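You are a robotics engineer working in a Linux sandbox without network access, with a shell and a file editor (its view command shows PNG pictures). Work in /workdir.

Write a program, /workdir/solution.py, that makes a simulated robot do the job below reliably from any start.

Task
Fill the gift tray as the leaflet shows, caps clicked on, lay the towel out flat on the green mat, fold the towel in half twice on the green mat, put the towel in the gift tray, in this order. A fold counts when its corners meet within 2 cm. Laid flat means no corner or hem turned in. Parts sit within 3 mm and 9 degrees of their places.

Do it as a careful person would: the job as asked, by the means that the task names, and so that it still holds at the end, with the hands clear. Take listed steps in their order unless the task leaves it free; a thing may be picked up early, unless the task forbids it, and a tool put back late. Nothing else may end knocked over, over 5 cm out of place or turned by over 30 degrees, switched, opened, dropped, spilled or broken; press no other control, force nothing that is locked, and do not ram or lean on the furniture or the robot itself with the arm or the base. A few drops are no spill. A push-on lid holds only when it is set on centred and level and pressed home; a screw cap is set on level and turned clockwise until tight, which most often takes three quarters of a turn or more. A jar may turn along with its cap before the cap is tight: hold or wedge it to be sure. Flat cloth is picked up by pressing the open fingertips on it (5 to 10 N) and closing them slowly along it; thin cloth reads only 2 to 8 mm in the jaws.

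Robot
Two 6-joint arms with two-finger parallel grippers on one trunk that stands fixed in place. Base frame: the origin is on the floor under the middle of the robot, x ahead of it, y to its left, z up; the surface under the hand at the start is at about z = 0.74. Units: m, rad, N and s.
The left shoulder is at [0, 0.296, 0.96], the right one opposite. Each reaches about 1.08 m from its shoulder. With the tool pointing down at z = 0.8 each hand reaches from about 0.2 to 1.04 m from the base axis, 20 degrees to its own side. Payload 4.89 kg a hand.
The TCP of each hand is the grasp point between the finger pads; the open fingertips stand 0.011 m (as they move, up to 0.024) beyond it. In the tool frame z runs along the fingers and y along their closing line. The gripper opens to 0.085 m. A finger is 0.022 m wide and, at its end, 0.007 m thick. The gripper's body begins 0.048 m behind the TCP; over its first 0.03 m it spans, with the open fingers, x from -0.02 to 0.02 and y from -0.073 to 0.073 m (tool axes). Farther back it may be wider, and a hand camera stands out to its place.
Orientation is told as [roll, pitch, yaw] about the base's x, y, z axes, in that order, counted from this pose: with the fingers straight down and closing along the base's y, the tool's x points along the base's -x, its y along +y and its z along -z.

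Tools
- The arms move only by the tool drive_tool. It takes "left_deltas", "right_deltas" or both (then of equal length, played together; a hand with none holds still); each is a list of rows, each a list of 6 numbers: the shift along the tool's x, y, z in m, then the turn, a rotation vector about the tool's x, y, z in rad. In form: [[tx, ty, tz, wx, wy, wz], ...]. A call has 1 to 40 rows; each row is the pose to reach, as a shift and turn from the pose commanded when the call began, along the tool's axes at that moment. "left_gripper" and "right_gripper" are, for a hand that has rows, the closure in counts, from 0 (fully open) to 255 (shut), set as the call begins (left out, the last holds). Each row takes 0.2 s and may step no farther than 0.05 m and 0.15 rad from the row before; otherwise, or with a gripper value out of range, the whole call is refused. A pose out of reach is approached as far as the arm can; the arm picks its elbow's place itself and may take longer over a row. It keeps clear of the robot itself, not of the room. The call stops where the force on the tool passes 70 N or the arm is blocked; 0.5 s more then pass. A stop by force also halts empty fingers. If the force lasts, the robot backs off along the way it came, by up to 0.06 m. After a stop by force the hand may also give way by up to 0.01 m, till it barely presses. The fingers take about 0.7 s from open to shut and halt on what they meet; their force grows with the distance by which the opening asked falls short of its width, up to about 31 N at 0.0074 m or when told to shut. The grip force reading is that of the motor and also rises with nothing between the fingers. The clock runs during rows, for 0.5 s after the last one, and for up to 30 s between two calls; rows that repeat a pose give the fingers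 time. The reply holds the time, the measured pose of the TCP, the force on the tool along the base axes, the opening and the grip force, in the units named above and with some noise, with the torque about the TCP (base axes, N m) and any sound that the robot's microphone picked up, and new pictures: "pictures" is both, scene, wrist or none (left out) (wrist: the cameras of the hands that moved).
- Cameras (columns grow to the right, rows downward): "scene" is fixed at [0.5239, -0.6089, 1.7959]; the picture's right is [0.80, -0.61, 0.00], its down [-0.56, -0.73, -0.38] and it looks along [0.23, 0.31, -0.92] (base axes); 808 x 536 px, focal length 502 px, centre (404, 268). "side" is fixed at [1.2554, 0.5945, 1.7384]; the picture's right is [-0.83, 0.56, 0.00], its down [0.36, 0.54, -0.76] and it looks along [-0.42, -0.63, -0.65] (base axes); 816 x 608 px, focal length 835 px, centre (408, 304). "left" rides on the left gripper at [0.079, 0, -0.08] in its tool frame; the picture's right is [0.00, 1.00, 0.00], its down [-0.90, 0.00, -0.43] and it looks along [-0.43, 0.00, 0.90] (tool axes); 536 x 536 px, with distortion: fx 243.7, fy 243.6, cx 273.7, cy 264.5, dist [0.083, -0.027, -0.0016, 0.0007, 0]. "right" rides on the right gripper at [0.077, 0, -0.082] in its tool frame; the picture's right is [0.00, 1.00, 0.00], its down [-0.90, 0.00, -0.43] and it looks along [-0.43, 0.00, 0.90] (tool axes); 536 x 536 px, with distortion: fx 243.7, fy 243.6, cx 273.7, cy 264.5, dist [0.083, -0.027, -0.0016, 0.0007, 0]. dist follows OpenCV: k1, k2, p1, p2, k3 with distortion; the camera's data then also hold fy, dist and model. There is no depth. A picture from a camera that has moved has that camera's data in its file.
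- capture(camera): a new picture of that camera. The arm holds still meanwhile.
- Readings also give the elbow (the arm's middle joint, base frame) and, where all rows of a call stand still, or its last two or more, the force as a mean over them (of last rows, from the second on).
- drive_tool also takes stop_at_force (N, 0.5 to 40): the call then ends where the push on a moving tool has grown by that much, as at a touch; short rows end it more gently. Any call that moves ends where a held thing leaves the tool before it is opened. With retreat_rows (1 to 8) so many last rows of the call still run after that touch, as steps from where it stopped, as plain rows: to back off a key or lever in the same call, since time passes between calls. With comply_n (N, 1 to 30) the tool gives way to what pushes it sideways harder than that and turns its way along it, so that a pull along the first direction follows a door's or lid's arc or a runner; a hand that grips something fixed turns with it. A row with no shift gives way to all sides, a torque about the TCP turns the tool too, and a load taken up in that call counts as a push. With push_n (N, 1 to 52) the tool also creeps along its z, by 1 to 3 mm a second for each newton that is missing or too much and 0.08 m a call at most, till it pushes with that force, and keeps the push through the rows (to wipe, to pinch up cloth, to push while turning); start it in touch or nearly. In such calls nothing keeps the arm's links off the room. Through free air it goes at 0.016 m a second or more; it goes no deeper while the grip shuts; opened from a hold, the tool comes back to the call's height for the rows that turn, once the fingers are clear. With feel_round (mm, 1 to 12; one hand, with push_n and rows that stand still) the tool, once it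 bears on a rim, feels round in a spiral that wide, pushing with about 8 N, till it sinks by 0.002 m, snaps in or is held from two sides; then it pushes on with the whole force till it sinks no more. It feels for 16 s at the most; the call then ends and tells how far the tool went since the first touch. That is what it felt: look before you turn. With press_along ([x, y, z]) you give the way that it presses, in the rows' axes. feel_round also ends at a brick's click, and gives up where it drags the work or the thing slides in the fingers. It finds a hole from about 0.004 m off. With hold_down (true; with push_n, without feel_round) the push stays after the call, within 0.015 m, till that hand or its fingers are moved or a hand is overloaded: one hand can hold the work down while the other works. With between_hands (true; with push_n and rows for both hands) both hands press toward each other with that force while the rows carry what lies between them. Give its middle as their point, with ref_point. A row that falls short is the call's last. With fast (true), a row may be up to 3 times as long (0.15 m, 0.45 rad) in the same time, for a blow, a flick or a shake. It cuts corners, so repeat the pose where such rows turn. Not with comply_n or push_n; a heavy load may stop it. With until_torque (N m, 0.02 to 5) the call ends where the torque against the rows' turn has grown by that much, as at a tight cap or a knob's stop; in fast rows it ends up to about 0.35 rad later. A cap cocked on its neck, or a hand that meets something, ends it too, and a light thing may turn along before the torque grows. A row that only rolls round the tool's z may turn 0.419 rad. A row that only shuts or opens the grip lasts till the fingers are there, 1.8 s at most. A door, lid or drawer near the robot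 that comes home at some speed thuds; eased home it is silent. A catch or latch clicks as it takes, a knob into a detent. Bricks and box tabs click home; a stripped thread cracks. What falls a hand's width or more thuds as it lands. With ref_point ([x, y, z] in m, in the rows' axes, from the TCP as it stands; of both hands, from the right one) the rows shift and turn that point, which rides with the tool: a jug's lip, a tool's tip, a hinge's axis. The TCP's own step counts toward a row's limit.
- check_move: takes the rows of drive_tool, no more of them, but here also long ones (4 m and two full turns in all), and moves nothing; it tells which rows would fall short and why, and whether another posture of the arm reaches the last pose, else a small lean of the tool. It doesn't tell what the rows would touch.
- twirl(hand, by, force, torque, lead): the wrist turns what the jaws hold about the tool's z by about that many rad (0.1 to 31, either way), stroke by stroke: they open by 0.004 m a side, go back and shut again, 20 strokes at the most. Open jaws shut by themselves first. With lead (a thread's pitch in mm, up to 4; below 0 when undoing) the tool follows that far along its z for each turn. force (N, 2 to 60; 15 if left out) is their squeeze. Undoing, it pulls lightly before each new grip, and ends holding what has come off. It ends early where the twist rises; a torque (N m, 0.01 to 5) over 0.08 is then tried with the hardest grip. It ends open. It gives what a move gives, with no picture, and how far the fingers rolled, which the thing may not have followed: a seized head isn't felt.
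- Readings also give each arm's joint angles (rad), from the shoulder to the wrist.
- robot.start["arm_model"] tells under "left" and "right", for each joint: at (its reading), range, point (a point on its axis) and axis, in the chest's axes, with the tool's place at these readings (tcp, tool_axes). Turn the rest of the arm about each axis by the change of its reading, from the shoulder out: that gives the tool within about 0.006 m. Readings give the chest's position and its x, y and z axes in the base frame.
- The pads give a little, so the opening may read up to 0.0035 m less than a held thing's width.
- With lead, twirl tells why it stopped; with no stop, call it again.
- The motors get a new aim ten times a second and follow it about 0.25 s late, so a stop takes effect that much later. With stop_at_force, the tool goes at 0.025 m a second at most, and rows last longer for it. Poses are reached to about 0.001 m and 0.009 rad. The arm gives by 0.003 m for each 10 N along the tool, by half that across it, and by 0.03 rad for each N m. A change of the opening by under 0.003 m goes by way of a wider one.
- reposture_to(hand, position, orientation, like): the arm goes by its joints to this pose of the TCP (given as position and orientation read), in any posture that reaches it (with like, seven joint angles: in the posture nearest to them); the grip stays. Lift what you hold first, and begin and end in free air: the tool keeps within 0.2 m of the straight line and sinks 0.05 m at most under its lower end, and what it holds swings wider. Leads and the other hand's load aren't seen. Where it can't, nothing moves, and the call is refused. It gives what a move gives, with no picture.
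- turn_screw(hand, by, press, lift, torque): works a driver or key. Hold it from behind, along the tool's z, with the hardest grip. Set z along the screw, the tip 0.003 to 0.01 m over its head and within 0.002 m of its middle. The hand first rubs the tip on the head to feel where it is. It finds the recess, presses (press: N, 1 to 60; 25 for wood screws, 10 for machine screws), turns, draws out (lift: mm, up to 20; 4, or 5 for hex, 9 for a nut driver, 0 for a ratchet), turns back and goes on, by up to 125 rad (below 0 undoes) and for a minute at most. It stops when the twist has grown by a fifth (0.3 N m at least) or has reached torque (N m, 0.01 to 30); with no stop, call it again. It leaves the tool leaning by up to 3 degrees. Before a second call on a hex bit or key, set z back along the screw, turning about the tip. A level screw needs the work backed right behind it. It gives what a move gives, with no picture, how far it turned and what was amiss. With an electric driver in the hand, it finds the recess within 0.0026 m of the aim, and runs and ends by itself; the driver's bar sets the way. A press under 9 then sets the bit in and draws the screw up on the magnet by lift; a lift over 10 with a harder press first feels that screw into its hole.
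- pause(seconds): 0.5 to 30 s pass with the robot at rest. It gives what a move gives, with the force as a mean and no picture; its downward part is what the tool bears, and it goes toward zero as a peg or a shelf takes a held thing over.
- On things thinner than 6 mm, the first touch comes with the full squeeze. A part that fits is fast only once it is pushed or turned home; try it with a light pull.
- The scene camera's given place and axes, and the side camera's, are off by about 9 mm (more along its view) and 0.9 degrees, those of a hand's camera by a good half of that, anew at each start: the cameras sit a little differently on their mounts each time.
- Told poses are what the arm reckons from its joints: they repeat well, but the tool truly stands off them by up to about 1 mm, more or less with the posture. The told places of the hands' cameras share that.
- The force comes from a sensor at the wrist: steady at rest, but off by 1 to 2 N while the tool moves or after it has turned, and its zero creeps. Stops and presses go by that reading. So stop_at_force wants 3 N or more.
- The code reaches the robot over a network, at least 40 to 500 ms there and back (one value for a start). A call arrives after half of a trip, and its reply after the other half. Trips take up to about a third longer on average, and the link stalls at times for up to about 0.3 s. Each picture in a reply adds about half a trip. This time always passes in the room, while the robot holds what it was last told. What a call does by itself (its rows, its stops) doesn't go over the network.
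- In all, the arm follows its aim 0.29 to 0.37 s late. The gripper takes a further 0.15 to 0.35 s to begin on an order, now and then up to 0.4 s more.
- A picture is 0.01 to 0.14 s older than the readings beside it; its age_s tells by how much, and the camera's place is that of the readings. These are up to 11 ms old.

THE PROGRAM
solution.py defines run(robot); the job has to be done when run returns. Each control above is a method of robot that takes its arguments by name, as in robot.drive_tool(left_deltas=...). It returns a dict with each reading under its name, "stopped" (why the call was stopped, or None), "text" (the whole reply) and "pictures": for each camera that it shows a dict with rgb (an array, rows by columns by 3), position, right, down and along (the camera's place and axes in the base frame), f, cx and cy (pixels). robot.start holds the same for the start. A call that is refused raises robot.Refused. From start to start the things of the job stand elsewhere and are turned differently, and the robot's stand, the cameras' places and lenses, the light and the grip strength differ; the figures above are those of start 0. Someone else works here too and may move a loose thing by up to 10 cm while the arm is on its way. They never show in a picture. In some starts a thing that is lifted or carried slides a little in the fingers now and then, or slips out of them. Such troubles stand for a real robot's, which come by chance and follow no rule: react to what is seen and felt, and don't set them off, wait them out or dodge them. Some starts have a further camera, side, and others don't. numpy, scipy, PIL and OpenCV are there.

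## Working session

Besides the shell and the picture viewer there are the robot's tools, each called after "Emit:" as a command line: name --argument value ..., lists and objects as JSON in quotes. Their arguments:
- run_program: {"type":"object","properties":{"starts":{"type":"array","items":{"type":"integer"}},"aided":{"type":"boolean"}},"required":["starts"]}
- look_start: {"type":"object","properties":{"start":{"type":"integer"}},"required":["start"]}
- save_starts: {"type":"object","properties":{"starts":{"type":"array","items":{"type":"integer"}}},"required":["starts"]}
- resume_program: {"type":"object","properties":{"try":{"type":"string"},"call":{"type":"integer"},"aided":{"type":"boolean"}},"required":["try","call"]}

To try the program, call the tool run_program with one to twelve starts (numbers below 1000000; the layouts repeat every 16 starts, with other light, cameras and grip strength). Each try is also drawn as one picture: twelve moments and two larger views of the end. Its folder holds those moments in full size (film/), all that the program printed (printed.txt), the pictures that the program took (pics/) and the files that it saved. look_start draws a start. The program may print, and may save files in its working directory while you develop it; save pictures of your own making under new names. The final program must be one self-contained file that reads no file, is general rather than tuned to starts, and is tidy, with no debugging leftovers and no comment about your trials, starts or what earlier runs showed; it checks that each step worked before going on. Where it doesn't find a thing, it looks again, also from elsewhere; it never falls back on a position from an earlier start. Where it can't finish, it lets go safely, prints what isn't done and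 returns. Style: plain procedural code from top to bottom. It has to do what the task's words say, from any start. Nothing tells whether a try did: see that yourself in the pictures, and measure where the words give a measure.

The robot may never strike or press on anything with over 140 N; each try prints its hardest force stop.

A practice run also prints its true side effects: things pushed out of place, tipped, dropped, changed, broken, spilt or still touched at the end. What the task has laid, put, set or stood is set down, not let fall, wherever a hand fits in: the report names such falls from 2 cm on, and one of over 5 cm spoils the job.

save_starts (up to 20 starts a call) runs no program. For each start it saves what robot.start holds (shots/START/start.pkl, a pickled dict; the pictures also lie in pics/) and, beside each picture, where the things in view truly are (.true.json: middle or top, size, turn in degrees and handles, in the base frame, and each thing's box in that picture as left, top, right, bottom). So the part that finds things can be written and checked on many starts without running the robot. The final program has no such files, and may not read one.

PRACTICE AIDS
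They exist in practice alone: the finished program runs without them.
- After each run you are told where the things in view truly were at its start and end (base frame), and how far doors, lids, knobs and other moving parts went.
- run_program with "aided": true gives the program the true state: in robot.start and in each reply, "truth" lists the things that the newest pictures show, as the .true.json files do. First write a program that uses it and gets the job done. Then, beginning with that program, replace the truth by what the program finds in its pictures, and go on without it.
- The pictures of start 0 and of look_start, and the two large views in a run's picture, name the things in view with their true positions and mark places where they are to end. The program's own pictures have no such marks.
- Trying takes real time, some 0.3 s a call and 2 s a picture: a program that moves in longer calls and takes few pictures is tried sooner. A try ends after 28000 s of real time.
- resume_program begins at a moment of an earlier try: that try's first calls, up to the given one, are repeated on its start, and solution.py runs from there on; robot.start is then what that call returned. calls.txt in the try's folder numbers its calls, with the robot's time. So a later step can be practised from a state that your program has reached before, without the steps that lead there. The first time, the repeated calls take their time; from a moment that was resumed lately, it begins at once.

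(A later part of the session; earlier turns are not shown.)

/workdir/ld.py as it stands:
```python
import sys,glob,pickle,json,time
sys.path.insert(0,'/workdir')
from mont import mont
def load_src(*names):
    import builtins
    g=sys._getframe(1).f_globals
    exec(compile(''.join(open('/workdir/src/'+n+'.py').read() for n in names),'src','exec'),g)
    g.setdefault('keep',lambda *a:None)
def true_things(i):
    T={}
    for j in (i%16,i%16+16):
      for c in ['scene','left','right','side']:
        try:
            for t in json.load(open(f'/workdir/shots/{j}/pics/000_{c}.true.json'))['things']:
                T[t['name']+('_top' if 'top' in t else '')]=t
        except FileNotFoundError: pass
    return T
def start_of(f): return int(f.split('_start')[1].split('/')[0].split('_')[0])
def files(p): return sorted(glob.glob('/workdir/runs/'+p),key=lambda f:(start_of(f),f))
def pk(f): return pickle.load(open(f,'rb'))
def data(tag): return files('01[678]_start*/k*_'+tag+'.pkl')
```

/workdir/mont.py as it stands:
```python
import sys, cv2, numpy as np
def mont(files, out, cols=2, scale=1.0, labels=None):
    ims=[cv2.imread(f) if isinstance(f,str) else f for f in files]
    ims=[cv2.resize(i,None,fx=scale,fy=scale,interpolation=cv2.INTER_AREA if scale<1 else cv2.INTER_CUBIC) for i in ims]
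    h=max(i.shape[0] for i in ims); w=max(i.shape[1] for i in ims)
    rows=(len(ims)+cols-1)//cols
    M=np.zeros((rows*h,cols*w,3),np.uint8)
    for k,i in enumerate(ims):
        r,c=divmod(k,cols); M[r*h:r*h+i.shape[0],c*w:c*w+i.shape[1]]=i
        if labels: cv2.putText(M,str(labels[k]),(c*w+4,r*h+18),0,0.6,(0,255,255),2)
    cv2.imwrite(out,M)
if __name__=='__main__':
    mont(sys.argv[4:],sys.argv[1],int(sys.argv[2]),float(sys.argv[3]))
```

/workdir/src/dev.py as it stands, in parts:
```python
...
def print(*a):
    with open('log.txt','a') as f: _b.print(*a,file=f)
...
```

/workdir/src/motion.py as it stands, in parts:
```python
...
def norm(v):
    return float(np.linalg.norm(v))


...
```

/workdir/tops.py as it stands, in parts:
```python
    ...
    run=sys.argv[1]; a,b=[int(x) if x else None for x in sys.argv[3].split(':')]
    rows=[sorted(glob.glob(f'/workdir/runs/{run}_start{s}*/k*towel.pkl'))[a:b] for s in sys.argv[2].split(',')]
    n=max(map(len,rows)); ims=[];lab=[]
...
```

Emit:
run_program --starts '[0,1,2,3,4,5,6,7,8,12,14,15]' --aided true

```text
start 0: the program ran to its end; ended at 309 s after 105 calls; force stops 0; side effects: none; picture: runs/037_start0/film.png
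truly, at the start (base frame, m): cork insert middle [0.847, -0.646, 0.767], turned 107.0 degrees; mist bottle middle [0.756, -0.546, 0.791], turned 159.0 degrees; balm tin middle [0.651, -0.702, 0.756], turned 46.0 degrees; gift case middle [1.01, -0.596, 0.749], turned -92.0 degrees; gift card middle [0.654, -0.639, 0.777], turned -176.0 degrees; mist cap middle [0.584, -0.561, 0.751], turned -78.0 degrees; balm lid middle [0.684, -0.562, 0.757], turned 59.0 degrees; towel middle [0.761, -0.026, 0.76], its own corners [[0.688, -0.082, 0.77], [0.635, -0.018, 0.743], [0.684, -0.01, 0.757], [0.85, -0.112, 0.75]], 28% lying open; green mat top [0.775, -0.04, 0.74], turned 90.0 degrees; gift tray top [0.753, -0.395, 0.746], turned -90.0 degrees; gift tray middle [0.785, -0.395, 0.752], turned -90.0 degrees; gift board middle [0.799, -0.595, 0.75], turned -176.0 degrees
truly, at the end (base frame, m): cork insert middle [0.847, -0.646, 0.767], turned 107.0 degrees; mist bottle middle [0.756, -0.546, 0.791], turned 159.0 degrees; balm tin middle [0.651, -0.702, 0.756], turned 46.0 degrees; gift case middle [1.01, -0.596, 0.749], turned -92.0 degrees; gift card middle [0.654, -0.639, 0.777], turned -176.0 degrees; mist cap middle [0.584, -0.561, 0.751], turned -78.0 degrees; balm lid middle [0.684, -0.562, 0.757], turned 59.0 degrees; towel middle [0.76, -0.396, 0.759], its own corners [[0.677, -0.479, 0.763], [0.659, -0.473, 0.754], [0.676, -0.47, 0.749], [0.649, -0.43, 0.751]], 27% lying open; green mat top [0.775, -0.04, 0.74], turned 90.0 degrees; gift tray top [0.753, -0.395, 0.746], turned -90.0 degrees; gift tray middle [0.785, -0.395, 0.752], turned -90.0 degrees; gift board middle [0.799, -0.595, 0.75], turned -176.0 degrees; gift leaflet middle [1.079, -0.253,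 0.873], turned -90.0 degrees

start 1: the program ran to its end; ended at 302 s after 105 calls; force stops 0; side effects: none; picture: runs/037_start1/film.png
truly, at the start (base frame, m): cork insert middle [0.854, -0.766, 0.764], turned 122.0 degrees; mist bottle middle [0.686, -0.744, 0.78], turned -60.0 degrees; balm tin middle [0.899, -0.581, 0.767], turned 97.0 degrees; gift case middle [0.995, -0.568, 0.749], turned -15.0 degrees; gift card middle [0.637, -0.685, 0.777], turned -180.0 degrees; mist cap middle [0.591, -0.591, 0.751], turned -101.0 degrees; balm lid middle [0.83, -0.616, 0.757], turned -142.0 degrees; towel middle [0.741, -0.078, 0.76], its own corners [[0.652, -0.103, 0.772], [0.629, -0.022, 0.743], [0.679, -0.021, 0.751], [0.788, -0.197, 0.755]], 28% lying open; green mat top [0.775, -0.09, 0.74], turned 90.0 degrees; gift tray top [0.753, -0.445, 0.746], turned -90.0 degrees
truly, at the end (base frame, m): cork insert middle [0.854, -0.766, 0.764], turned 122.0 degrees; mist bottle middle [0.686, -0.744, 0.78], turned -60.0 degrees; balm tin middle [0.899, -0.581, 0.767], turned 97.0 degrees; gift case middle [0.995, -0.568, 0.749], turned -15.0 degrees; gift card middle [0.637, -0.685, 0.777], turned -180.0 degrees; mist cap middle [0.591, -0.591, 0.751], turned -101.0 degrees; balm lid middle [0.83, -0.616, 0.757], turned -142.0 degrees; towel middle [0.754, -0.448, 0.761], its own corners [[0.676, -0.527, 0.769], [0.641, -0.509, 0.757], [0.668, -0.514, 0.755], [0.662, -0.511, 0.751]], 26% lying open; green mat top [0.775, -0.09, 0.74], turned 90.0 degrees; gift tray top [0.753, -0.445, 0.746], turned -90.0 degrees; gift tray middle [0.785, -0.445, 0.752], turned -90.0 degrees; gift board middle [0.785, -0.65, 0.75], turned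 -180.0 degrees; gift leaflet middle [1.07, -0.32, 0.873], turned -90.0 degrees

start 2: the program ran to its end; ended at 344 s after 126 calls; force stops 0; side effects: none; picture: runs/037_start2/film.png
truly, at the start (base frame, m): cork insert middle [0.85, -0.686, 0.767], turned -180.0 degrees; mist bottle middle [0.678, -0.644, 0.791], turned -76.0 degrees; balm tin middle [0.79, -0.623, 0.767], turned 26.0 degrees; gift case middle [0.97, -0.621, 0.755], turned 176.0 degrees; gift card middle [0.637, -0.685, 0.777], turned -180.0 degrees; mist cap middle [0.613, -0.74, 0.751], turned 151.0 degrees; balm lid middle [0.728, -0.783, 0.746], turned 163.0 degrees; towel middle [0.742, -0.054, 0.761], its own corners [[0.653, -0.069, 0.771], [0.639, 0.015, 0.743], [0.703, 0.036, 0.782], [0.768, -0.171, 0.752]], 26% lying open; green mat top [0.775, -0.09, 0.74], turned 90.0 degrees; gift tray top [0.753, -0.445, 0.746], turned -90.0 degrees; gift board middle [0.785, -0.65, 0.75], turned -180.0 degrees
truly, at the end (base frame, m): cork insert middle [0.85, -0.686, 0.767], turned -180.0 degrees; mist bottle middle [0.678, -0.644, 0.791], turned -76.0 degrees; balm tin middle [0.79, -0.623, 0.767], turned 26.0 degrees; gift case middle [0.97, -0.621, 0.755], turned 176.0 degrees; gift card middle [0.637, -0.685, 0.777], turned -180.0 degrees; mist cap middle [0.613, -0.74, 0.751], turned 151.0 degrees; balm lid middle [0.728, -0.783, 0.746], turned 163.0 degrees; towel middle [0.749, -0.448, 0.758], its own corners [[0.66, -0.523, 0.769], [0.638, -0.512, 0.768], [0.659, -0.515, 0.759], [0.656, -0.514, 0.749]], 27% lying open; green mat top [0.775, -0.09, 0.74], turned 90.0 degrees; gift tray top [0.753, -0.445, 0.746], turned -90.0 degrees; gift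 tray middle [0.785, -0.445, 0.752], turned -90.0 degrees; gift board middle [0.785, -0.65, 0.75], turned -180.0 degrees; gift leaflet middle [1.087, -0.347, 0.873], turned -88.0 degrees

start 3: the program ran to its end; ended at 313 s after 105 calls; force stops 0; side effects: none; picture: runs/037_start3/film.png
truly, at the start (base frame, m): cork insert middle [0.807, -0.712, 0.767], turned -178.0 degrees; mist bottle middle [0.599, -0.689, 0.78], turned -178.0 degrees; balm tin middle [0.794, -0.605, 0.767], turned -1.0 degrees; gift case middle [0.953, -0.647, 0.76], turned 152.0 degrees; gift card middle [0.637, -0.685, 0.777], turned -180.0 degrees; mist cap middle [0.631, -0.764, 0.751], turned 67.0 degrees; balm lid middle [0.771, -0.827, 0.746], turned -163.0 degrees; towel middle [0.765, -0.078, 0.76], its own corners [[0.669, -0.087, 0.769], [0.657, -0.01, 0.743], [0.71, -0.02, 0.754], [0.807, -0.193, 0.744]], 28% lying open; gift tray top [0.753, -0.445, 0.746], turned -90.0 degrees
truly, at the end (base frame, m): cork insert middle [0.807, -0.712, 0.767], turned -178.0 degrees; mist bottle middle [0.599, -0.689, 0.78], turned -178.0 degrees; balm tin middle [0.794, -0.605, 0.767], turned -1.0 degrees; gift case middle [0.953, -0.647, 0.76], turned 152.0 degrees; gift card middle [0.637, -0.685, 0.777], turned -180.0 degrees; mist cap middle [0.631, -0.764, 0.751], turned 67.0 degrees; balm lid middle [0.771, -0.827, 0.746], turned -163.0 degrees; towel middle [0.752, -0.438, 0.759], its own corners [[0.662, -0.499, 0.767], [0.625, -0.469, 0.75], [0.653, -0.503, 0.753], [0.673, -0.501, 0.749]], 27% lying open; green mat top [0.775, -0.09, 0.74], turned 90.0 degrees; gift tray top [0.753, -0.445, 0.746], turned -90.0 degrees; gift tray middle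 [0.785, -0.445, 0.752], turned -90.0 degrees; gift board middle [0.785, -0.65, 0.75], turned -180.0 degrees; gift leaflet middle [1.089, -0.376, 0.873], turned -92.0 degrees

start 4: the program ran to its end; ended at 290 s after 100 calls; force stops 0; side effects: none; picture: runs/037_start4/film.png
truly, at the start (base frame, m): cork insert middle [0.773, -0.73, 0.756], turned -167.0 degrees; mist bottle middle [1.022, -0.528, 0.78], turned 139.0 degrees; balm tin middle [1.025, -0.635, 0.756], turned 166.0 degrees; gift case middle [0.95, -0.643, 0.76], turned 103.0 degrees; gift card middle [0.687, -0.635, 0.777], turned -180.0 degrees; mist cap middle [0.633, -0.587, 0.753], turned -98.0 degrees; balm lid middle [0.82, -0.616, 0.757], turned 121.0 degrees; towel middle [0.832, 0.036, 0.761], its own corners [[0.734, -0.079, 0.744], [0.711, 0.072, 0.743], [0.769, 0.104, 0.781], [0.9, -0.063, 0.743]], 29% lying open; green mat top [0.825, -0.04, 0.74], turned 90.0 degrees; gift tray top [0.803, -0.395, 0.746], turned -90.0 degrees
truly, at the end (base frame, m): cork insert middle [0.773, -0.73, 0.756], turned -167.0 degrees; mist bottle middle [1.022, -0.528, 0.78], turned 139.0 degrees; balm tin middle [1.025, -0.635, 0.756], turned 166.0 degrees; gift case middle [0.95, -0.643, 0.76], turned 103.0 degrees; gift card middle [0.687, -0.635, 0.777], turned -180.0 degrees; mist cap middle [0.633, -0.587, 0.753], turned -98.0 degrees; balm lid middle [0.82, -0.616, 0.757], turned 121.0 degrees; towel middle [0.805, -0.394, 0.759], its own corners [[0.722, -0.474, 0.766], [0.698, -0.459, 0.754], [0.717, -0.461, 0.749], [0.689, -0.423, 0.752]], 27% lying open; green mat top [0.825, -0.04, 0.74], turned 90.0 degrees; gift tray top [0.803, -0.395, 0.746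], turned -90.0 degrees; gift tray middle [0.835, -0.395, 0.752], turned -90.0 degrees; gift board middle [0.835, -0.6, 0.75], turned -180.0 degrees; gift leaflet middle [1.136, -0.277, 0.873], turned -93.0 degrees

start 5: the program ran to its end; ended at 276 s after 99 calls; force stops 0; side effects: none; picture: runs/037_start5/film.png
truly, at the start (base frame, m): cork insert middle [0.9, -0.686, 0.767], turned -180.0 degrees; mist bottle middle [0.725, -0.69, 0.791], turned -33.0 degrees; balm tin middle [0.855, -0.754, 0.756], turned 28.0 degrees; gift case middle [1.038, -0.652, 0.749], turned 125.0 degrees; gift card middle [0.687, -0.685, 0.777], turned -180.0 degrees; mist cap middle [0.772, -0.621, 0.762], turned -159.0 degrees; balm lid middle [0.833, -0.587, 0.757], turned 171.0 degrees; towel middle [0.845, -0.15, 0.761], its own corners [[0.759, -0.184, 0.771], [0.726, -0.11, 0.743], [0.779, -0.092, 0.772], [0.89, -0.255, 0.751]], 27% lying open; green mat top [0.825, -0.09, 0.74], turned 90.0 degrees; gift tray top [0.803, -0.445, 0.746], turned -90.0 degrees
truly, at the end (base frame, m): cork insert middle [0.9, -0.686, 0.767], turned -180.0 degrees; mist bottle middle [0.725, -0.69, 0.791], turned -33.0 degrees; balm tin middle [0.855, -0.754, 0.756], turned 28.0 degrees; gift case middle [1.038, -0.652, 0.749], turned 125.0 degrees; gift card middle [0.687, -0.685, 0.777], turned -180.0 degrees; mist cap middle [0.772, -0.621, 0.762], turned -159.0 degrees; balm lid middle [0.833, -0.587, 0.757], turned 171.0 degrees; towel middle [0.808, -0.44, 0.761], its own corners [[0.731, -0.506, 0.766], [0.694, -0.488, 0.755], [0.704, -0.501, 0.749], [0.76, -0.516, 0.75]], 26% lying open; green mat top [0.825, -0.09, 0.74], turned 90.0 degrees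; gift tray top [0.803, -0.445, 0.746], turned -90.0 degrees; gift tray middle [0.835, -0.445, 0.752], turned -90.0 degrees; gift board middle [0.835, -0.65, 0.75], turned -180.0 degrees; gift leaflet middle [1.127, -0.381, 0.873], turned -88.0 degrees

start 6: the program ran to its end; ended at 408 s after 138 calls; force stops 0; side effects: none; picture: runs/037_start6/film.png
truly, at the start (base frame, m): cork insert middle [0.85, -0.686, 0.767], turned -180.0 degrees; mist bottle middle [0.716, -0.767, 0.78], turned -76.0 degrees; balm tin middle [0.895, -0.754, 0.756], turned 126.0 degrees; gift case middle [0.643, -0.621, 0.76], turned -21.0 degrees; gift card middle [0.637, -0.685, 0.777], turned -180.0 degrees; mist cap middle [0.992, -0.598, 0.751], turned 141.0 degrees; balm lid middle [0.686, -0.719, 0.757], turned 84.0 degrees; towel middle [0.752, -0.051, 0.761], its own corners [[0.66, -0.083, 0.77], [0.633, -0.006, 0.743], [0.69, 0.033, 0.766], [0.804, -0.162, 0.752]], 27% lying open; gift tray top [0.753, -0.445, 0.746], turned -90.0 degrees
truly, at the end (base frame, m): cork insert middle [0.85, -0.686, 0.767], turned -180.0 degrees; mist bottle middle [0.716, -0.767, 0.78], turned -76.0 degrees; balm tin middle [0.895, -0.754, 0.756], turned 126.0 degrees; gift case middle [0.643, -0.621, 0.76], turned -21.0 degrees; gift card middle [0.637, -0.685, 0.777], turned -180.0 degrees; mist cap middle [0.992, -0.598, 0.751], turned 141.0 degrees; balm lid middle [0.686, -0.719, 0.757], turned 84.0 degrees; towel middle [0.755, -0.444, 0.76], its own corners [[0.666, -0.513, 0.769], [0.645, -0.503, 0.76], [0.672, -0.515, 0.749], [0.642, -0.486, 0.751]], 26% lying open; green mat top [0.775, -0.09, 0.74], turned 90.0 degrees; gift tray top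 [0.753, -0.445, 0.746], turned -90.0 degrees; gift tray middle [0.785, -0.445, 0.752], turned -90.0 degrees; gift board middle [0.785, -0.65, 0.75], turned -180.0 degrees; gift leaflet middle [1.086, -0.272, 0.873], turned -91.0 degrees

start 7: the program ran to its end; ended at 853 s after 299 calls; force stops 0; side effects: none; picture: runs/037_start7/film.png
truly, at the start (base frame, m): cork insert middle [0.895, -0.677, 0.767], turned -1.0 degrees; mist bottle middle [0.594, -0.63, 0.78], turned -131.0 degrees; balm tin middle [0.59, -0.694, 0.756], turned -3.0 degrees; gift case middle [0.827, -0.753, 0.749], turned -89.0 degrees; gift card middle [0.637, -0.685, 0.777], turned -180.0 degrees; mist cap middle [0.924, -0.588, 0.762], turned -155.0 degrees; balm lid middle [0.754, -0.78, 0.746], turned 58.0 degrees; towel middle [0.804, -0.105, 0.76], its own corners [[0.706, -0.102, 0.77], [0.714, -0.018, 0.743], [0.761, -0.036, 0.752], [0.811, -0.228, 0.75]], 27% lying open; green mat top [0.775, -0.09, 0.74], turned 90.0 degrees; gift tray top [0.753, -0.445, 0.746], turned -90.0 degrees
truly, at the end (base frame, m): cork insert middle [0.895, -0.677, 0.767], turned -1.0 degrees; mist bottle middle [0.594, -0.63, 0.78], turned -131.0 degrees; balm tin middle [0.59, -0.694, 0.756], turned -3.0 degrees; gift case middle [0.827, -0.753, 0.749], turned -89.0 degrees; gift card middle [0.637, -0.685, 0.777], turned -180.0 degrees; mist cap middle [0.924, -0.588, 0.762], turned -155.0 degrees; balm lid middle [0.754, -0.78, 0.746], turned 58.0 degrees; towel middle [0.753, -0.45, 0.759], its own corners [[0.647, -0.515, 0.757], [0.672, -0.525, 0.769], [0.662, -0.512, 0.749], [0.666, -0.521, 0.754]], 26% lying open; green mat top [0.775, -0.09, 0.74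], turned 90.0 degrees; gift tray top [0.753, -0.445, 0.746], turned -90.0 degrees; gift tray middle [0.785, -0.445, 0.752], turned -90.0 degrees; gift board middle [0.785, -0.65, 0.75], turned -180.0 degrees; gift leaflet middle [1.079, -0.369, 0.873], turned -88.0 degrees

start 8: the program ran to its end; ended at 363 s after 123 calls; force stops 0; side effects: none; picture: runs/037_start8/film.png
truly, at the start (base frame, m): cork insert middle [0.884, -0.691, 0.767], turned 16.0 degrees; mist bottle middle [0.676, -0.675, 0.791], turned -57.0 degrees; balm tin middle [0.75, -0.76, 0.756], turned 64.0 degrees; gift case middle [1.002, -0.601, 0.749], turned 20.0 degrees; gift card middle [0.637, -0.685, 0.777], turned 180.0 degrees; mist cap middle [0.657, -0.581, 0.762], turned 98.0 degrees; balm lid middle [0.735, -0.655, 0.757], turned 29.0 degrees; towel middle [0.779, -0.147, 0.76], its own corners [[0.7, -0.186, 0.771], [0.658, -0.116, 0.743], [0.708, -0.107, 0.753], [0.841, -0.254, 0.752]], 26% lying open; green mat top [0.775, -0.09, 0.74], turned 90.0 degrees; gift tray top [0.753, -0.445, 0.746], turned -90.0 degrees
truly, at the end (base frame, m): cork insert middle [0.884, -0.691, 0.767], turned 16.0 degrees; mist bottle middle [0.676, -0.675, 0.791], turned -57.0 degrees; balm tin middle [0.75, -0.76, 0.756], turned 64.0 degrees; gift case middle [1.002, -0.601, 0.749], turned 20.0 degrees; gift card middle [0.637, -0.685, 0.777], turned 180.0 degrees; mist cap middle [0.657, -0.581, 0.762], turned 98.0 degrees; balm lid middle [0.735, -0.655, 0.757], turned 29.0 degrees; towel middle [0.756, -0.447, 0.759], its own corners [[0.677, -0.526, 0.758], [0.657, -0.522, 0.753], [0.675, -0.522, 0.749], [0.64, -0.485, 0.75]], 26% lying open;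 green mat top [0.775, -0.09, 0.74], turned 90.0 degrees; gift tray top [0.753, -0.445, 0.746], turned -90.0 degrees; gift tray middle [0.785, -0.445, 0.752], turned -90.0 degrees; gift board middle [0.785, -0.65, 0.75], turned 180.0 degrees; gift leaflet middle [1.071, -0.322, 0.873], turned -89.0 degrees

start 12: the program ran to its end; ended at 393 s after 134 calls; force stops 0; side effects: none; picture: runs/037_start12/film.png
truly, at the start (base frame, m): cork insert middle [0.897, -0.692, 0.767], turned 168.0 degrees; mist bottle middle [0.953, -0.593, 0.791], turned -60.0 degrees; balm tin middle [0.841, -0.773, 0.756], turned -22.0 degrees; gift case middle [0.779, -0.779, 0.749], turned -108.0 degrees; gift card middle [0.637, -0.685, 0.777], turned -180.0 degrees; mist cap middle [0.583, -0.65, 0.751], turned 123.0 degrees; balm lid middle [0.736, -0.646, 0.757], turned 133.0 degrees; towel middle [0.731, -0.05, 0.76], its own corners [[0.658, -0.105, 0.77], [0.605, -0.041, 0.743], [0.653, -0.031, 0.754], [0.817, -0.142, 0.752]], 28% lying open; green mat top [0.775, -0.09, 0.74], turned 90.0 degrees; gift tray top [0.753, -0.445, 0.746], turned -90.0 degrees; gift board middle [0.785, -0.65, 0.75], turned -180.0 degrees; gift tray middle [0.785, -0.445, 0.752], turned -90.0 degrees
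truly, at the end (base frame, m): cork insert middle [0.897, -0.692, 0.767], turned 168.0 degrees; mist bottle middle [0.953, -0.593, 0.791], turned -60.0 degrees; balm tin middle [0.841, -0.773, 0.756], turned -22.0 degrees; gift case middle [0.779, -0.779, 0.749], turned -108.0 degrees; gift card middle [0.637, -0.685, 0.777], turned -180.0 degrees; mist cap middle [0.583, -0.65, 0.751], turned 123.0 degrees; balm lid middle [0.736, -0.646, 0.757], turned 133.0 degrees; towel middle [0.756, -0.449, 0.759], its own corners [[0.69, -0.525, 0.765], [0.662, -0.518, 0.764], [0.67, -0.534, 0.757], [0.635, -0.494, 0.756]], 28% lying open; green mat top [0.775, -0.09, 0.74], turned 90.0 degrees; gift tray top [0.753, -0.445, 0.746], turned -90.0 degrees; gift tray middle [0.785, -0.445, 0.752], turned -90.0 degrees; gift board middle [0.785, -0.65, 0.75], turned -180.0 degrees; gift leaflet middle [1.084, -0.305, 0.873], turned -89.0 degrees

start 14: the program ran to its end; ended at 292 s after 105 calls; force stops 0; side effects: none; picture: runs/037_start14/film.png
truly, at the start (base frame, m): cork insert middle [0.824, -0.72, 0.767], turned 36.0 degrees; mist bottle middle [0.662, -0.747, 0.78], turned -76.0 degrees; balm tin middle [1.003, -0.718, 0.767], turned 43.0 degrees; gift case middle [0.885, -0.604, 0.76], turned -33.0 degrees; gift card middle [0.687, -0.685, 0.777], turned -180.0 degrees; mist cap middle [0.749, -0.588, 0.762], turned -127.0 degrees; balm lid middle [0.64, -0.607, 0.746], turned -93.0 degrees; towel middle [0.786, -0.083, 0.761], its own corners [[0.685, -0.064, 0.763], [0.703, 0.014, 0.743], [0.753, -0.01, 0.753], [0.781, -0.212, 0.748]], 27% lying open; green mat top [0.825, -0.09, 0.74], turned 90.0 degrees; gift tray top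 [0.803, -0.445, 0.746], turned -90.0 degrees; gift tray middle [0.835, -0.445, 0.752], turned -90.0 degrees; gift board middle [0.835, -0.65, 0.75], turned -180.0 degrees
truly, at the end (base frame, m): cork insert middle [0.824, -0.72, 0.767], turned 36.0 degrees; mist bottle middle [0.662, -0.747, 0.78], turned -76.0 degrees; balm tin middle [1.003, -0.718, 0.767], turned 43.0 degrees; gift case middle [0.885, -0.604, 0.76], turned -33.0 degrees; gift card middle [0.687, -0.685, 0.777], turned -180.0 degrees; mist cap middle [0.749, -0.588, 0.762], turned -127.0 degrees; balm lid middle [0.64, -0.607, 0.746], turned -93.0 degrees; towel middle [0.804, -0.451, 0.759], its own corners [[0.728, -0.534, 0.765], [0.704, -0.529, 0.754], [0.727, -0.533, 0.75], [0.696, -0.501, 0.75]], 26% lying open; green mat top [0.825, -0.09, 0.74], turned 90.0 degrees; gift tray top [0.803, -0.445, 0.746], turned -90.0 degrees; gift tray middle [0.835, -0.445, 0.752], turned -90.0 degrees; gift board middle [0.835, -0.65, 0.75], turned -180.0 degrees; gift leaflet middle [1.135, -0.336, 0.873], turned -88.0 degrees

start 15: the program ran to its end; ended at 984 s after 327 calls; force stops 0; side effects: none; picture: runs/037_start15/film.png
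truly, at the start (base frame, m): cork insert middle [0.853, -0.739, 0.766], turned 128.0 degrees; mist bottle middle [0.719, -0.77, 0.78], turned 57.0 degrees; balm tin middle [0.594, -0.75, 0.756], turned -97.0 degrees; gift case middle [0.794, -0.595, 0.76], turned -93.0 degrees; gift card middle [0.637, -0.685, 0.777], turned -180.0 degrees; mist cap middle [0.583, -0.609, 0.753], turned 101.0 degrees; balm lid middle [0.732, -0.622, 0.757], turned -115.0 degrees; towel middle [0.818, -0.09, 0.759], its own corners [[0.726, -0.09, 0.772], [0.72, -0.01, 0.743], [0.774, -0.032, 0.757], [0.823, -0.211, 0.754]], 28% lying open; green mat top [0.775, -0.09, 0.74], turned 90.0 degrees; gift tray top [0.753, -0.445, 0.746], turned -90.0 degrees; gift board middle [0.785, -0.65, 0.75], turned -180.0 degrees; gift tray middle [0.785, -0.445, 0.752], turned -90.0 degrees
truly, at the end (base frame, m): cork insert middle [0.853, -0.739, 0.766], turned 128.0 degrees; mist bottle middle [0.719, -0.77, 0.78], turned 57.0 degrees; balm tin middle [0.594, -0.75, 0.756], turned -97.0 degrees; gift case middle [0.794, -0.595, 0.76], turned -93.0 degrees; gift card middle [0.637, -0.685, 0.777], turned -180.0 degrees; mist cap middle [0.583, -0.609, 0.753], turned 101.0 degrees; balm lid middle [0.732, -0.622, 0.757], turned -115.0 degrees; towel middle [0.771, -0.089, 0.743], its own corners [[0.906, 0.119, 0.743], [0.637, 0.12, 0.745], [0.631, -0.296, 0.743], [0.901, -0.295, 0.754]], 98% lying open; green mat top [0.775, -0.09, 0.74], turned 90.0 degrees; gift tray top [0.753, -0.445, 0.746], turned -90.0 degrees; gift leaflet middle [1.07, -0.32, 0.873], turned -90.0 degrees; gift tray middle [0.785, -0.445, 0.752], turned -90.0 degrees; gift board middle [0.785, -0.65, 0.75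], turned -180.0 degrees
```

```bash
cd /workdir && cat > fo.py <<'E'
# fo.py RUN : corner offsets after fold 1, fold 2, in the tray. frame: u = toward the open end, v = toward the open side
from ld import *
import numpy as np
for d in sorted(glob.glob(f'runs/{sys.argv[1]}_start*'),key=start_of):
    fs=sorted(glob.glob(d+'/k*towel.pkl')); T=[pk(f)[1] for f in fs]
    T=[t for t in T if t]
    k=[i for i,t in enumerate(T) if 0.42<t['lies_open']<0.56 and i and T[i-1]['lies_open']>0.9]
    if not k: print(d[5:],'no fold'); continue
    k=k[-1]; c=np.array(T[k]['own_corners'])*1e3
    L=np.argsort(-c[:,1]); R,Y=sorted(L[:2],key=lambda i:c[i,2]); W,B=sorted(L[2:],key=lambda i:c[i,2])
    s='%-4s n=%2d f1 Y-R(%3.0f,%3.0f) B-W(%3.0f,%3.0f)'%(start_of(d),k,c[R,1]-c[Y,1],c[Y,0]-c[R,0],c[W,1]-c[B,1],c[B,0]-c[W,0])
    for t in T[k+1:]:
        c=np.array(t['own_corners'])*1e3; m=c[:,:2].mean(0)
        tray=np.array(t['centre'])[1]<-0.33
        u,v=((-1,0),(0,-1)) if tray else ((0,-1),(1,0))
        s+=' |%s %2.0f '%('T' if tray else 'M',max(np.linalg.norm((a-b)[:2]) for a in c for b in c))+' '.join('%s(%.0f,%.0f,%.0f)'%(n,(c[i,:2]-m)@u,(c[i,:2]-m)@v,c[i,2]-740-6*tray) for n,i in zip('WBYR',(W,B,Y,R)))
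    print(s)
E
python fo.py 037; python tops.py 037 0,1,2,3,4,5,6,8 -3: 0.72 6
```

```text
0    n= 5 f1 Y-R(  4,  8) B-W(  3,  6) |M 36 W(-15,-4,3) B(-11,3,8) Y(20,3,6) R(7,-3,21) |T 56 W(16,-33,5) B(-11,7,3) Y(6,10,8) R(-12,16,17)
1    n= 5 f1 Y-R(  3,  4) B-W(  3,  7) |M 36 W(-16,-4,3) B(-12,3,8) Y(20,2,4) R(6,-0,22) |T 39 W(-0,-4,5) B(-6,-1,9) Y(21,-6,11) R(-14,12,23)
2    n= 7 f1 Y-R( 12,  5) B-W( 10, -7) |M 50 W(-22,12,4) B(-12,4,9) Y(24,-8,10) R(12,-10,16) |T 25 W(-3,-2,3) B(-6,-1,13) Y(15,-4,22) R(-7,7,23)
3    n= 5 f1 Y-R(  7, 12) B-W(  7,  7) |M 47 W(-21,1,4) B(-14,10,11) Y(26,-3,6) R(10,-8,16) |T 58 W(-20,8,3) B(0,10,7) Y(28,-24,4) R(-9,6,21)
4    n= 5 f1 Y-R(  6,  4) B-W(  6,  4) |M 37 W(-18,1,3) B(-12,6,8) Y(19,-2,7) R(10,-4,23) |T 61 W(18,-31,6) B(-10,7,3) Y(8,5,8) R(-16,20,20)
5    n= 5 f1 Y-R(  4,  5) B-W(  4,  7) |M 38 W(-16,2,3) B(-13,9,9) Y(21,-6,3) R(7,-6,24) |T 72 W(-38,13,4) B(18,-2,3) Y(28,-15,9) R(-9,3,20)
6    n= 9 f1 Y-R(  7,  8) B-W(  5,  8) |M 36 W(-17,-1,3) B(-11,6,8) Y(19,0,6) R(8,-5,22) |T 42 W(14,-18,5) B(-16,11,3) Y(11,-1,14) R(-10,9,23)
7    n=23 f1 Y-R(  5,  6) B-W(  3, 13) |M 29 W(-13,-6,3) B(-11,7,7) Y(15,2,8) R(9,-3,19) |T 27 W(-0,-6,3) B(-4,3,8) Y(15,-3,11) R(-10,7,23)
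8    n= 7 f1 Y-R(  1,  3) B-W(  3, 13) |M 77 W(4,-6,3) B(7,7,10) Y(33,0,12) R(-44,-2,44) |T 55 W(22,-29,4) B(-13,8,3) Y(5,8,7) R(-15,12,12)
12   n= 8 f1 Y-R(  3,  1) B-W(  3,  8) |M 21 W(-3,-1,3) B(0,6,9) Y(11,0,20) R(-9,-6,21) |T 63 W(29,-24,10) B(-6,16,11) Y(2,0,18) R(-26,7,19)
14   n= 5 f1 Y-R(  6,  6) B-W(  5, 12) |M 82 W(-1,-4,3) B(4,8,9) Y(39,-5,3) R(-43,1,38) |T 46 W(18,-23,4) B(-13,9,4) Y(10,5,8) R(-14,10,19)
037_start15 no fold
```

View /workdir/v/a.png

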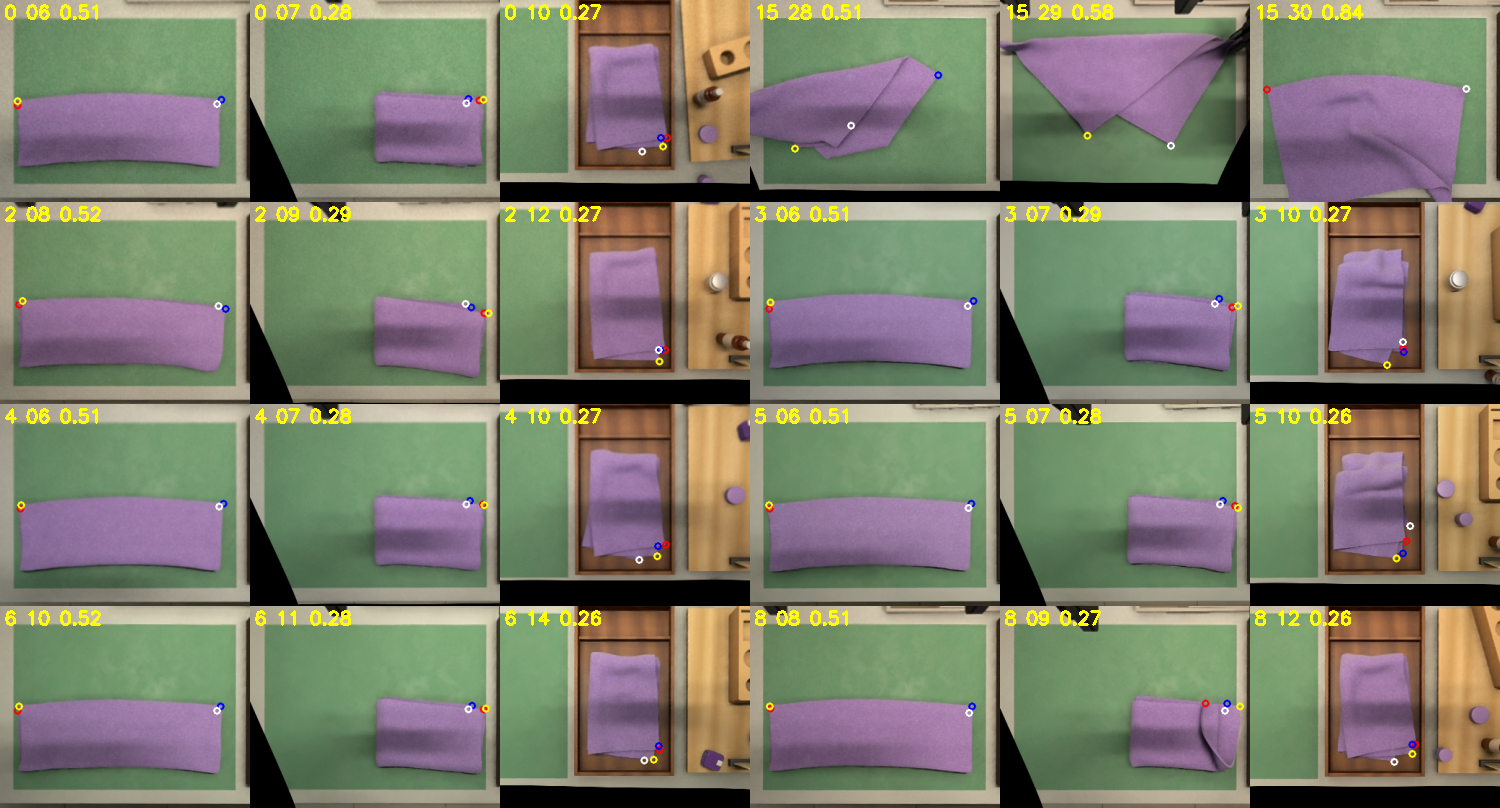

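```bash
cd /workdir && sed -i "s/_start{s}\*/_start{s}/" tops.py && for s in 0 3 8 12 14; do echo "== $s"; grep -A30 FOLD1 runs/037_start$s/log.txt | grep -E "pinched|folded|towel" | head -5 | cut -c1-150; done; for s in 7 15; do grep -E "ATTEMPT|flat\?|SLIP|trailing|GIVE" runs/037_start$s/log.txt | cut -c1-100; done; python tops.py 037 7,15 0:24 0.5 12
```

```text
== 0
[pinched] t=263.2 real=904 stop= | r [0.7149, 0.1478, 0.7704] o=0.0104 F=[0.1, -1.9, 7.7]  
[folded] t=271.2 real=942 stop= | r [0.7172, -0.2157, 0.7825] o=0.0087 F=[0.0, 2.4, 2.9]  
   towel [[0.762, -0.168, 0.766], [0.765, -0.169, 0.776], [0.777, -0.234, 0.758], [0.771, -0.231, 0.745]] 0.25
   towel [[0.772, -0.253, 0.761], [0.778, -0.266, 0.746], [0.778, -0.235, 0.748], [0.771, -0.231, 0.743]] 0.28
[pinched] t=285.4 real=979 stop= | r [0.7205, -0.0685, 0.7759] o=0.014 F=[0.2, 1.5, 8.2]  
== 3
[pinched] t=266.2 real=939 stop= | r [0.7158, 0.0979, 0.7698] o=0.0084 F=[-0.7, -1.3, 7.0]  
[folded] t=274.2 real=982 stop= | r [0.7157, -0.2698, 0.7836] o=0.008 F=[0.1, 1.2, 0.9]  
   towel [[0.766, -0.238, 0.766], [0.774, -0.25, 0.777], [0.779, -0.284, 0.758], [0.773, -0.277, 0.745]] 0.25
   towel [[0.764, -0.308, 0.756], [0.769, -0.324, 0.746], [0.782, -0.284, 0.751], [0.773, -0.277, 0.744]] 0.29
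[pinched] t=291.6 real=1031 stop= | r [0.7276, -0.1036, 0.7749] o=0.008 F=[-0.3, -0.7, 7.4]  
== 8
[pinched] t=319.6 real=1116 stop= | r [0.7171, 0.0964, 0.7695] o=0.0087 F=[-0.5, -2.4, 6.0]  
[folded] t=327.3 real=1145 stop= | r [0.7175, -0.2686, 0.7826] o=0.0084 F=[-2.6, 0.9, 3.6]  
   towel [[0.771, -0.232, 0.773], [0.774, -0.239, 0.779], [0.782, -0.292, 0.749], [0.768, -0.289, 0.743]] 0.25
   towel [[0.773, -0.251, 0.784], [0.775, -0.328, 0.752], [0.782, -0.302, 0.75], [0.769, -0.299, 0.743]] 0.27
[pinched] t=341.8 real=1196 stop= | r [0.7245, -0.1343, 0.7752] o=0.0148 F=[-1.2, -0.6, 8.7]  
== 12
[pinched] t=349.8 real=1170 stop= | r [0.7124, 0.101, 0.7704] o=0.0088 F=[-1.8, -1.2, 6.7]  
[folded] t=357.5 real=1207 stop= | r [0.7138, -0.2665, 0.7824] o=0.0076 F=[-0.9, 1.0, -1.2]  
   towel [[0.765, -0.24, 0.777], [0.773, -0.249, 0.787], [0.78, -0.294, 0.748], [0.772, -0.291, 0.743]] 0.26
   towel [[0.767, -0.293, 0.761], [0.773, -0.313, 0.76], [0.779, -0.302, 0.749], [0.772, -0.299, 0.743]] 0.27
[pinched] t=371.2 real=1260 stop= | r [0.7225, -0.1199, 0.7762] o=0.0152 F=[0.0, -0.4, 7.6]  
== 14
[pinched] t=249.6 real=867 stop= | r [0.7662, 0.0962, 0.7697] o=0.0084 F=[0.1, -1.8, 6.5]  
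[folded] t=257.4 real=911 stop= | r [0.7657, -0.2684, 0.7826] o=0.0076 F=[0.0, 1.9, 3.0]  
   towel [[0.82, -0.233, 0.768], [0.815, -0.235, 0.785], [0.829, -0.288, 0.753], [0.817, -0.282, 0.743]] 0.24
   towel [[0.823, -0.243, 0.778], [0.817, -0.325, 0.743], [0.83, -0.29, 0.749], [0.818, -0.285, 0.743]] 0.27
[pinched] t=270.8 real=962 stop= | r [0.7759, -0.1194, 0.7756] o=0.0115 F=[0.5, 0.6, 7.0]  
   flat? [0.2068 0.2247] [0.0102 0.0437 0.0602 0.0618] 0.273
ATTEMPT 0 open
   trailing [ 0.715 -0.205  0.743] 0.437 1.33 0.75
   flat? [0.2859 0.385 ] [0.0071 0.0059 0.0067 0.0371] 0.887
ATTEMPT 1 again
   flat? [0.286 0.386] [0.0048 0.0095 0.0142 0.0053] 0.919
ATTEMPT 2 open
   trailing [ 0.805 -0.203  0.743] 0.44 1.37 0.55
   flat? [0.1987 0.3132] [0.0505 0.0087 0.0004 0.0765] 0.401
ATTEMPT 3 open
   trailing [ 0.786 -0.173  0.743] 0.408 1.66 0.28
   trailing [ 0.793 -0.226  0.743] 0.461 0.81 1.15
   flat? [0.1708 0.456 ] [0.0693 0.0902 0.0955 0.0056] 0.383
ATTEMPT 4 open
   trailing [ 0.752 -0.113  0.743] 0.345 0.88 1.23
   trailing [ 0.78  -0.217  0.743] 0.45 0.99 1.41
   flat? [0.2768 0.4181] [0.0054 0.0017 0.0138 0.0381] 0.944
ATTEMPT 5 again
   flat? [0.279  0.4189] [0.0092 0.004  0.0025 0.0098] 1.001
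   flat? [0.2049 0.2229] [0.0184 0.0354 0.054  0.0529] 0.285
ATTEMPT 0 open
   trailing [ 0.63  -0.161  0.743] 0.406 2.01 0.86
   trailing [ 0.805 -0.17   0.743] 0.406 0.88 1.73
   trailing [ 0.799 -0.209  0.743] 0.443 1.46 0.45
   flat? [0.1595 0.4418] [0.034  0.1135 0.1033 0.0023] 0.332
ATTEMPT 1 open
   trailing [ 0.781 -0.066  0.743] 0.3 1.53 0.66
   trailing [ 0.867 -0.205  0.743] 0.455 0.71 1.68
   flat? [0.2813 0.391 ] [0.0077 0.0019 0.0064 0.048 ] 0.882
ATTEMPT 2 again
   flat? [0.285 0.373] [0.0073 0.0029 0.0053 0.0259] 0.873
ATTEMPT 3 open
   trailing [ 0.782 -0.214  0.743] 0.446 1.39 0.97
   flat? [0.159  0.4172] [0.0462 0.1011 0.1031 0.0033] 0.313
ATTEMPT 4 open
   trailing [ 0.763 -0.102  0.743] 0.333 1.49 0.98
   trailing [ 0.854 -0.167  0.743] 0.414 1.81 0.79
   trailing [ 0.683 -0.188  0.743] 0.422 1.53 0.18
SLIP no corner was caught
   flat? [0.2191 0.4606] [0.145  0.0092 0.0856 0.0676] 0.568
ATTEMPT 5 open
   trailing [ 0.808 -0.212  0.743] 0.448 0.73 1.32
   flat? [0.214 0.3  ] [0.0127 0.0014 0.0015 0.0624] 0.454
ATTEMPT 6 open
   trailing [ 0.713 -0.192  0.743] 0.422 1.66 0.28
   trailing [ 0.831 -0.221  0.743] 0.461 1.52 0.15
GIVEUP the towel does not lie flat
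```

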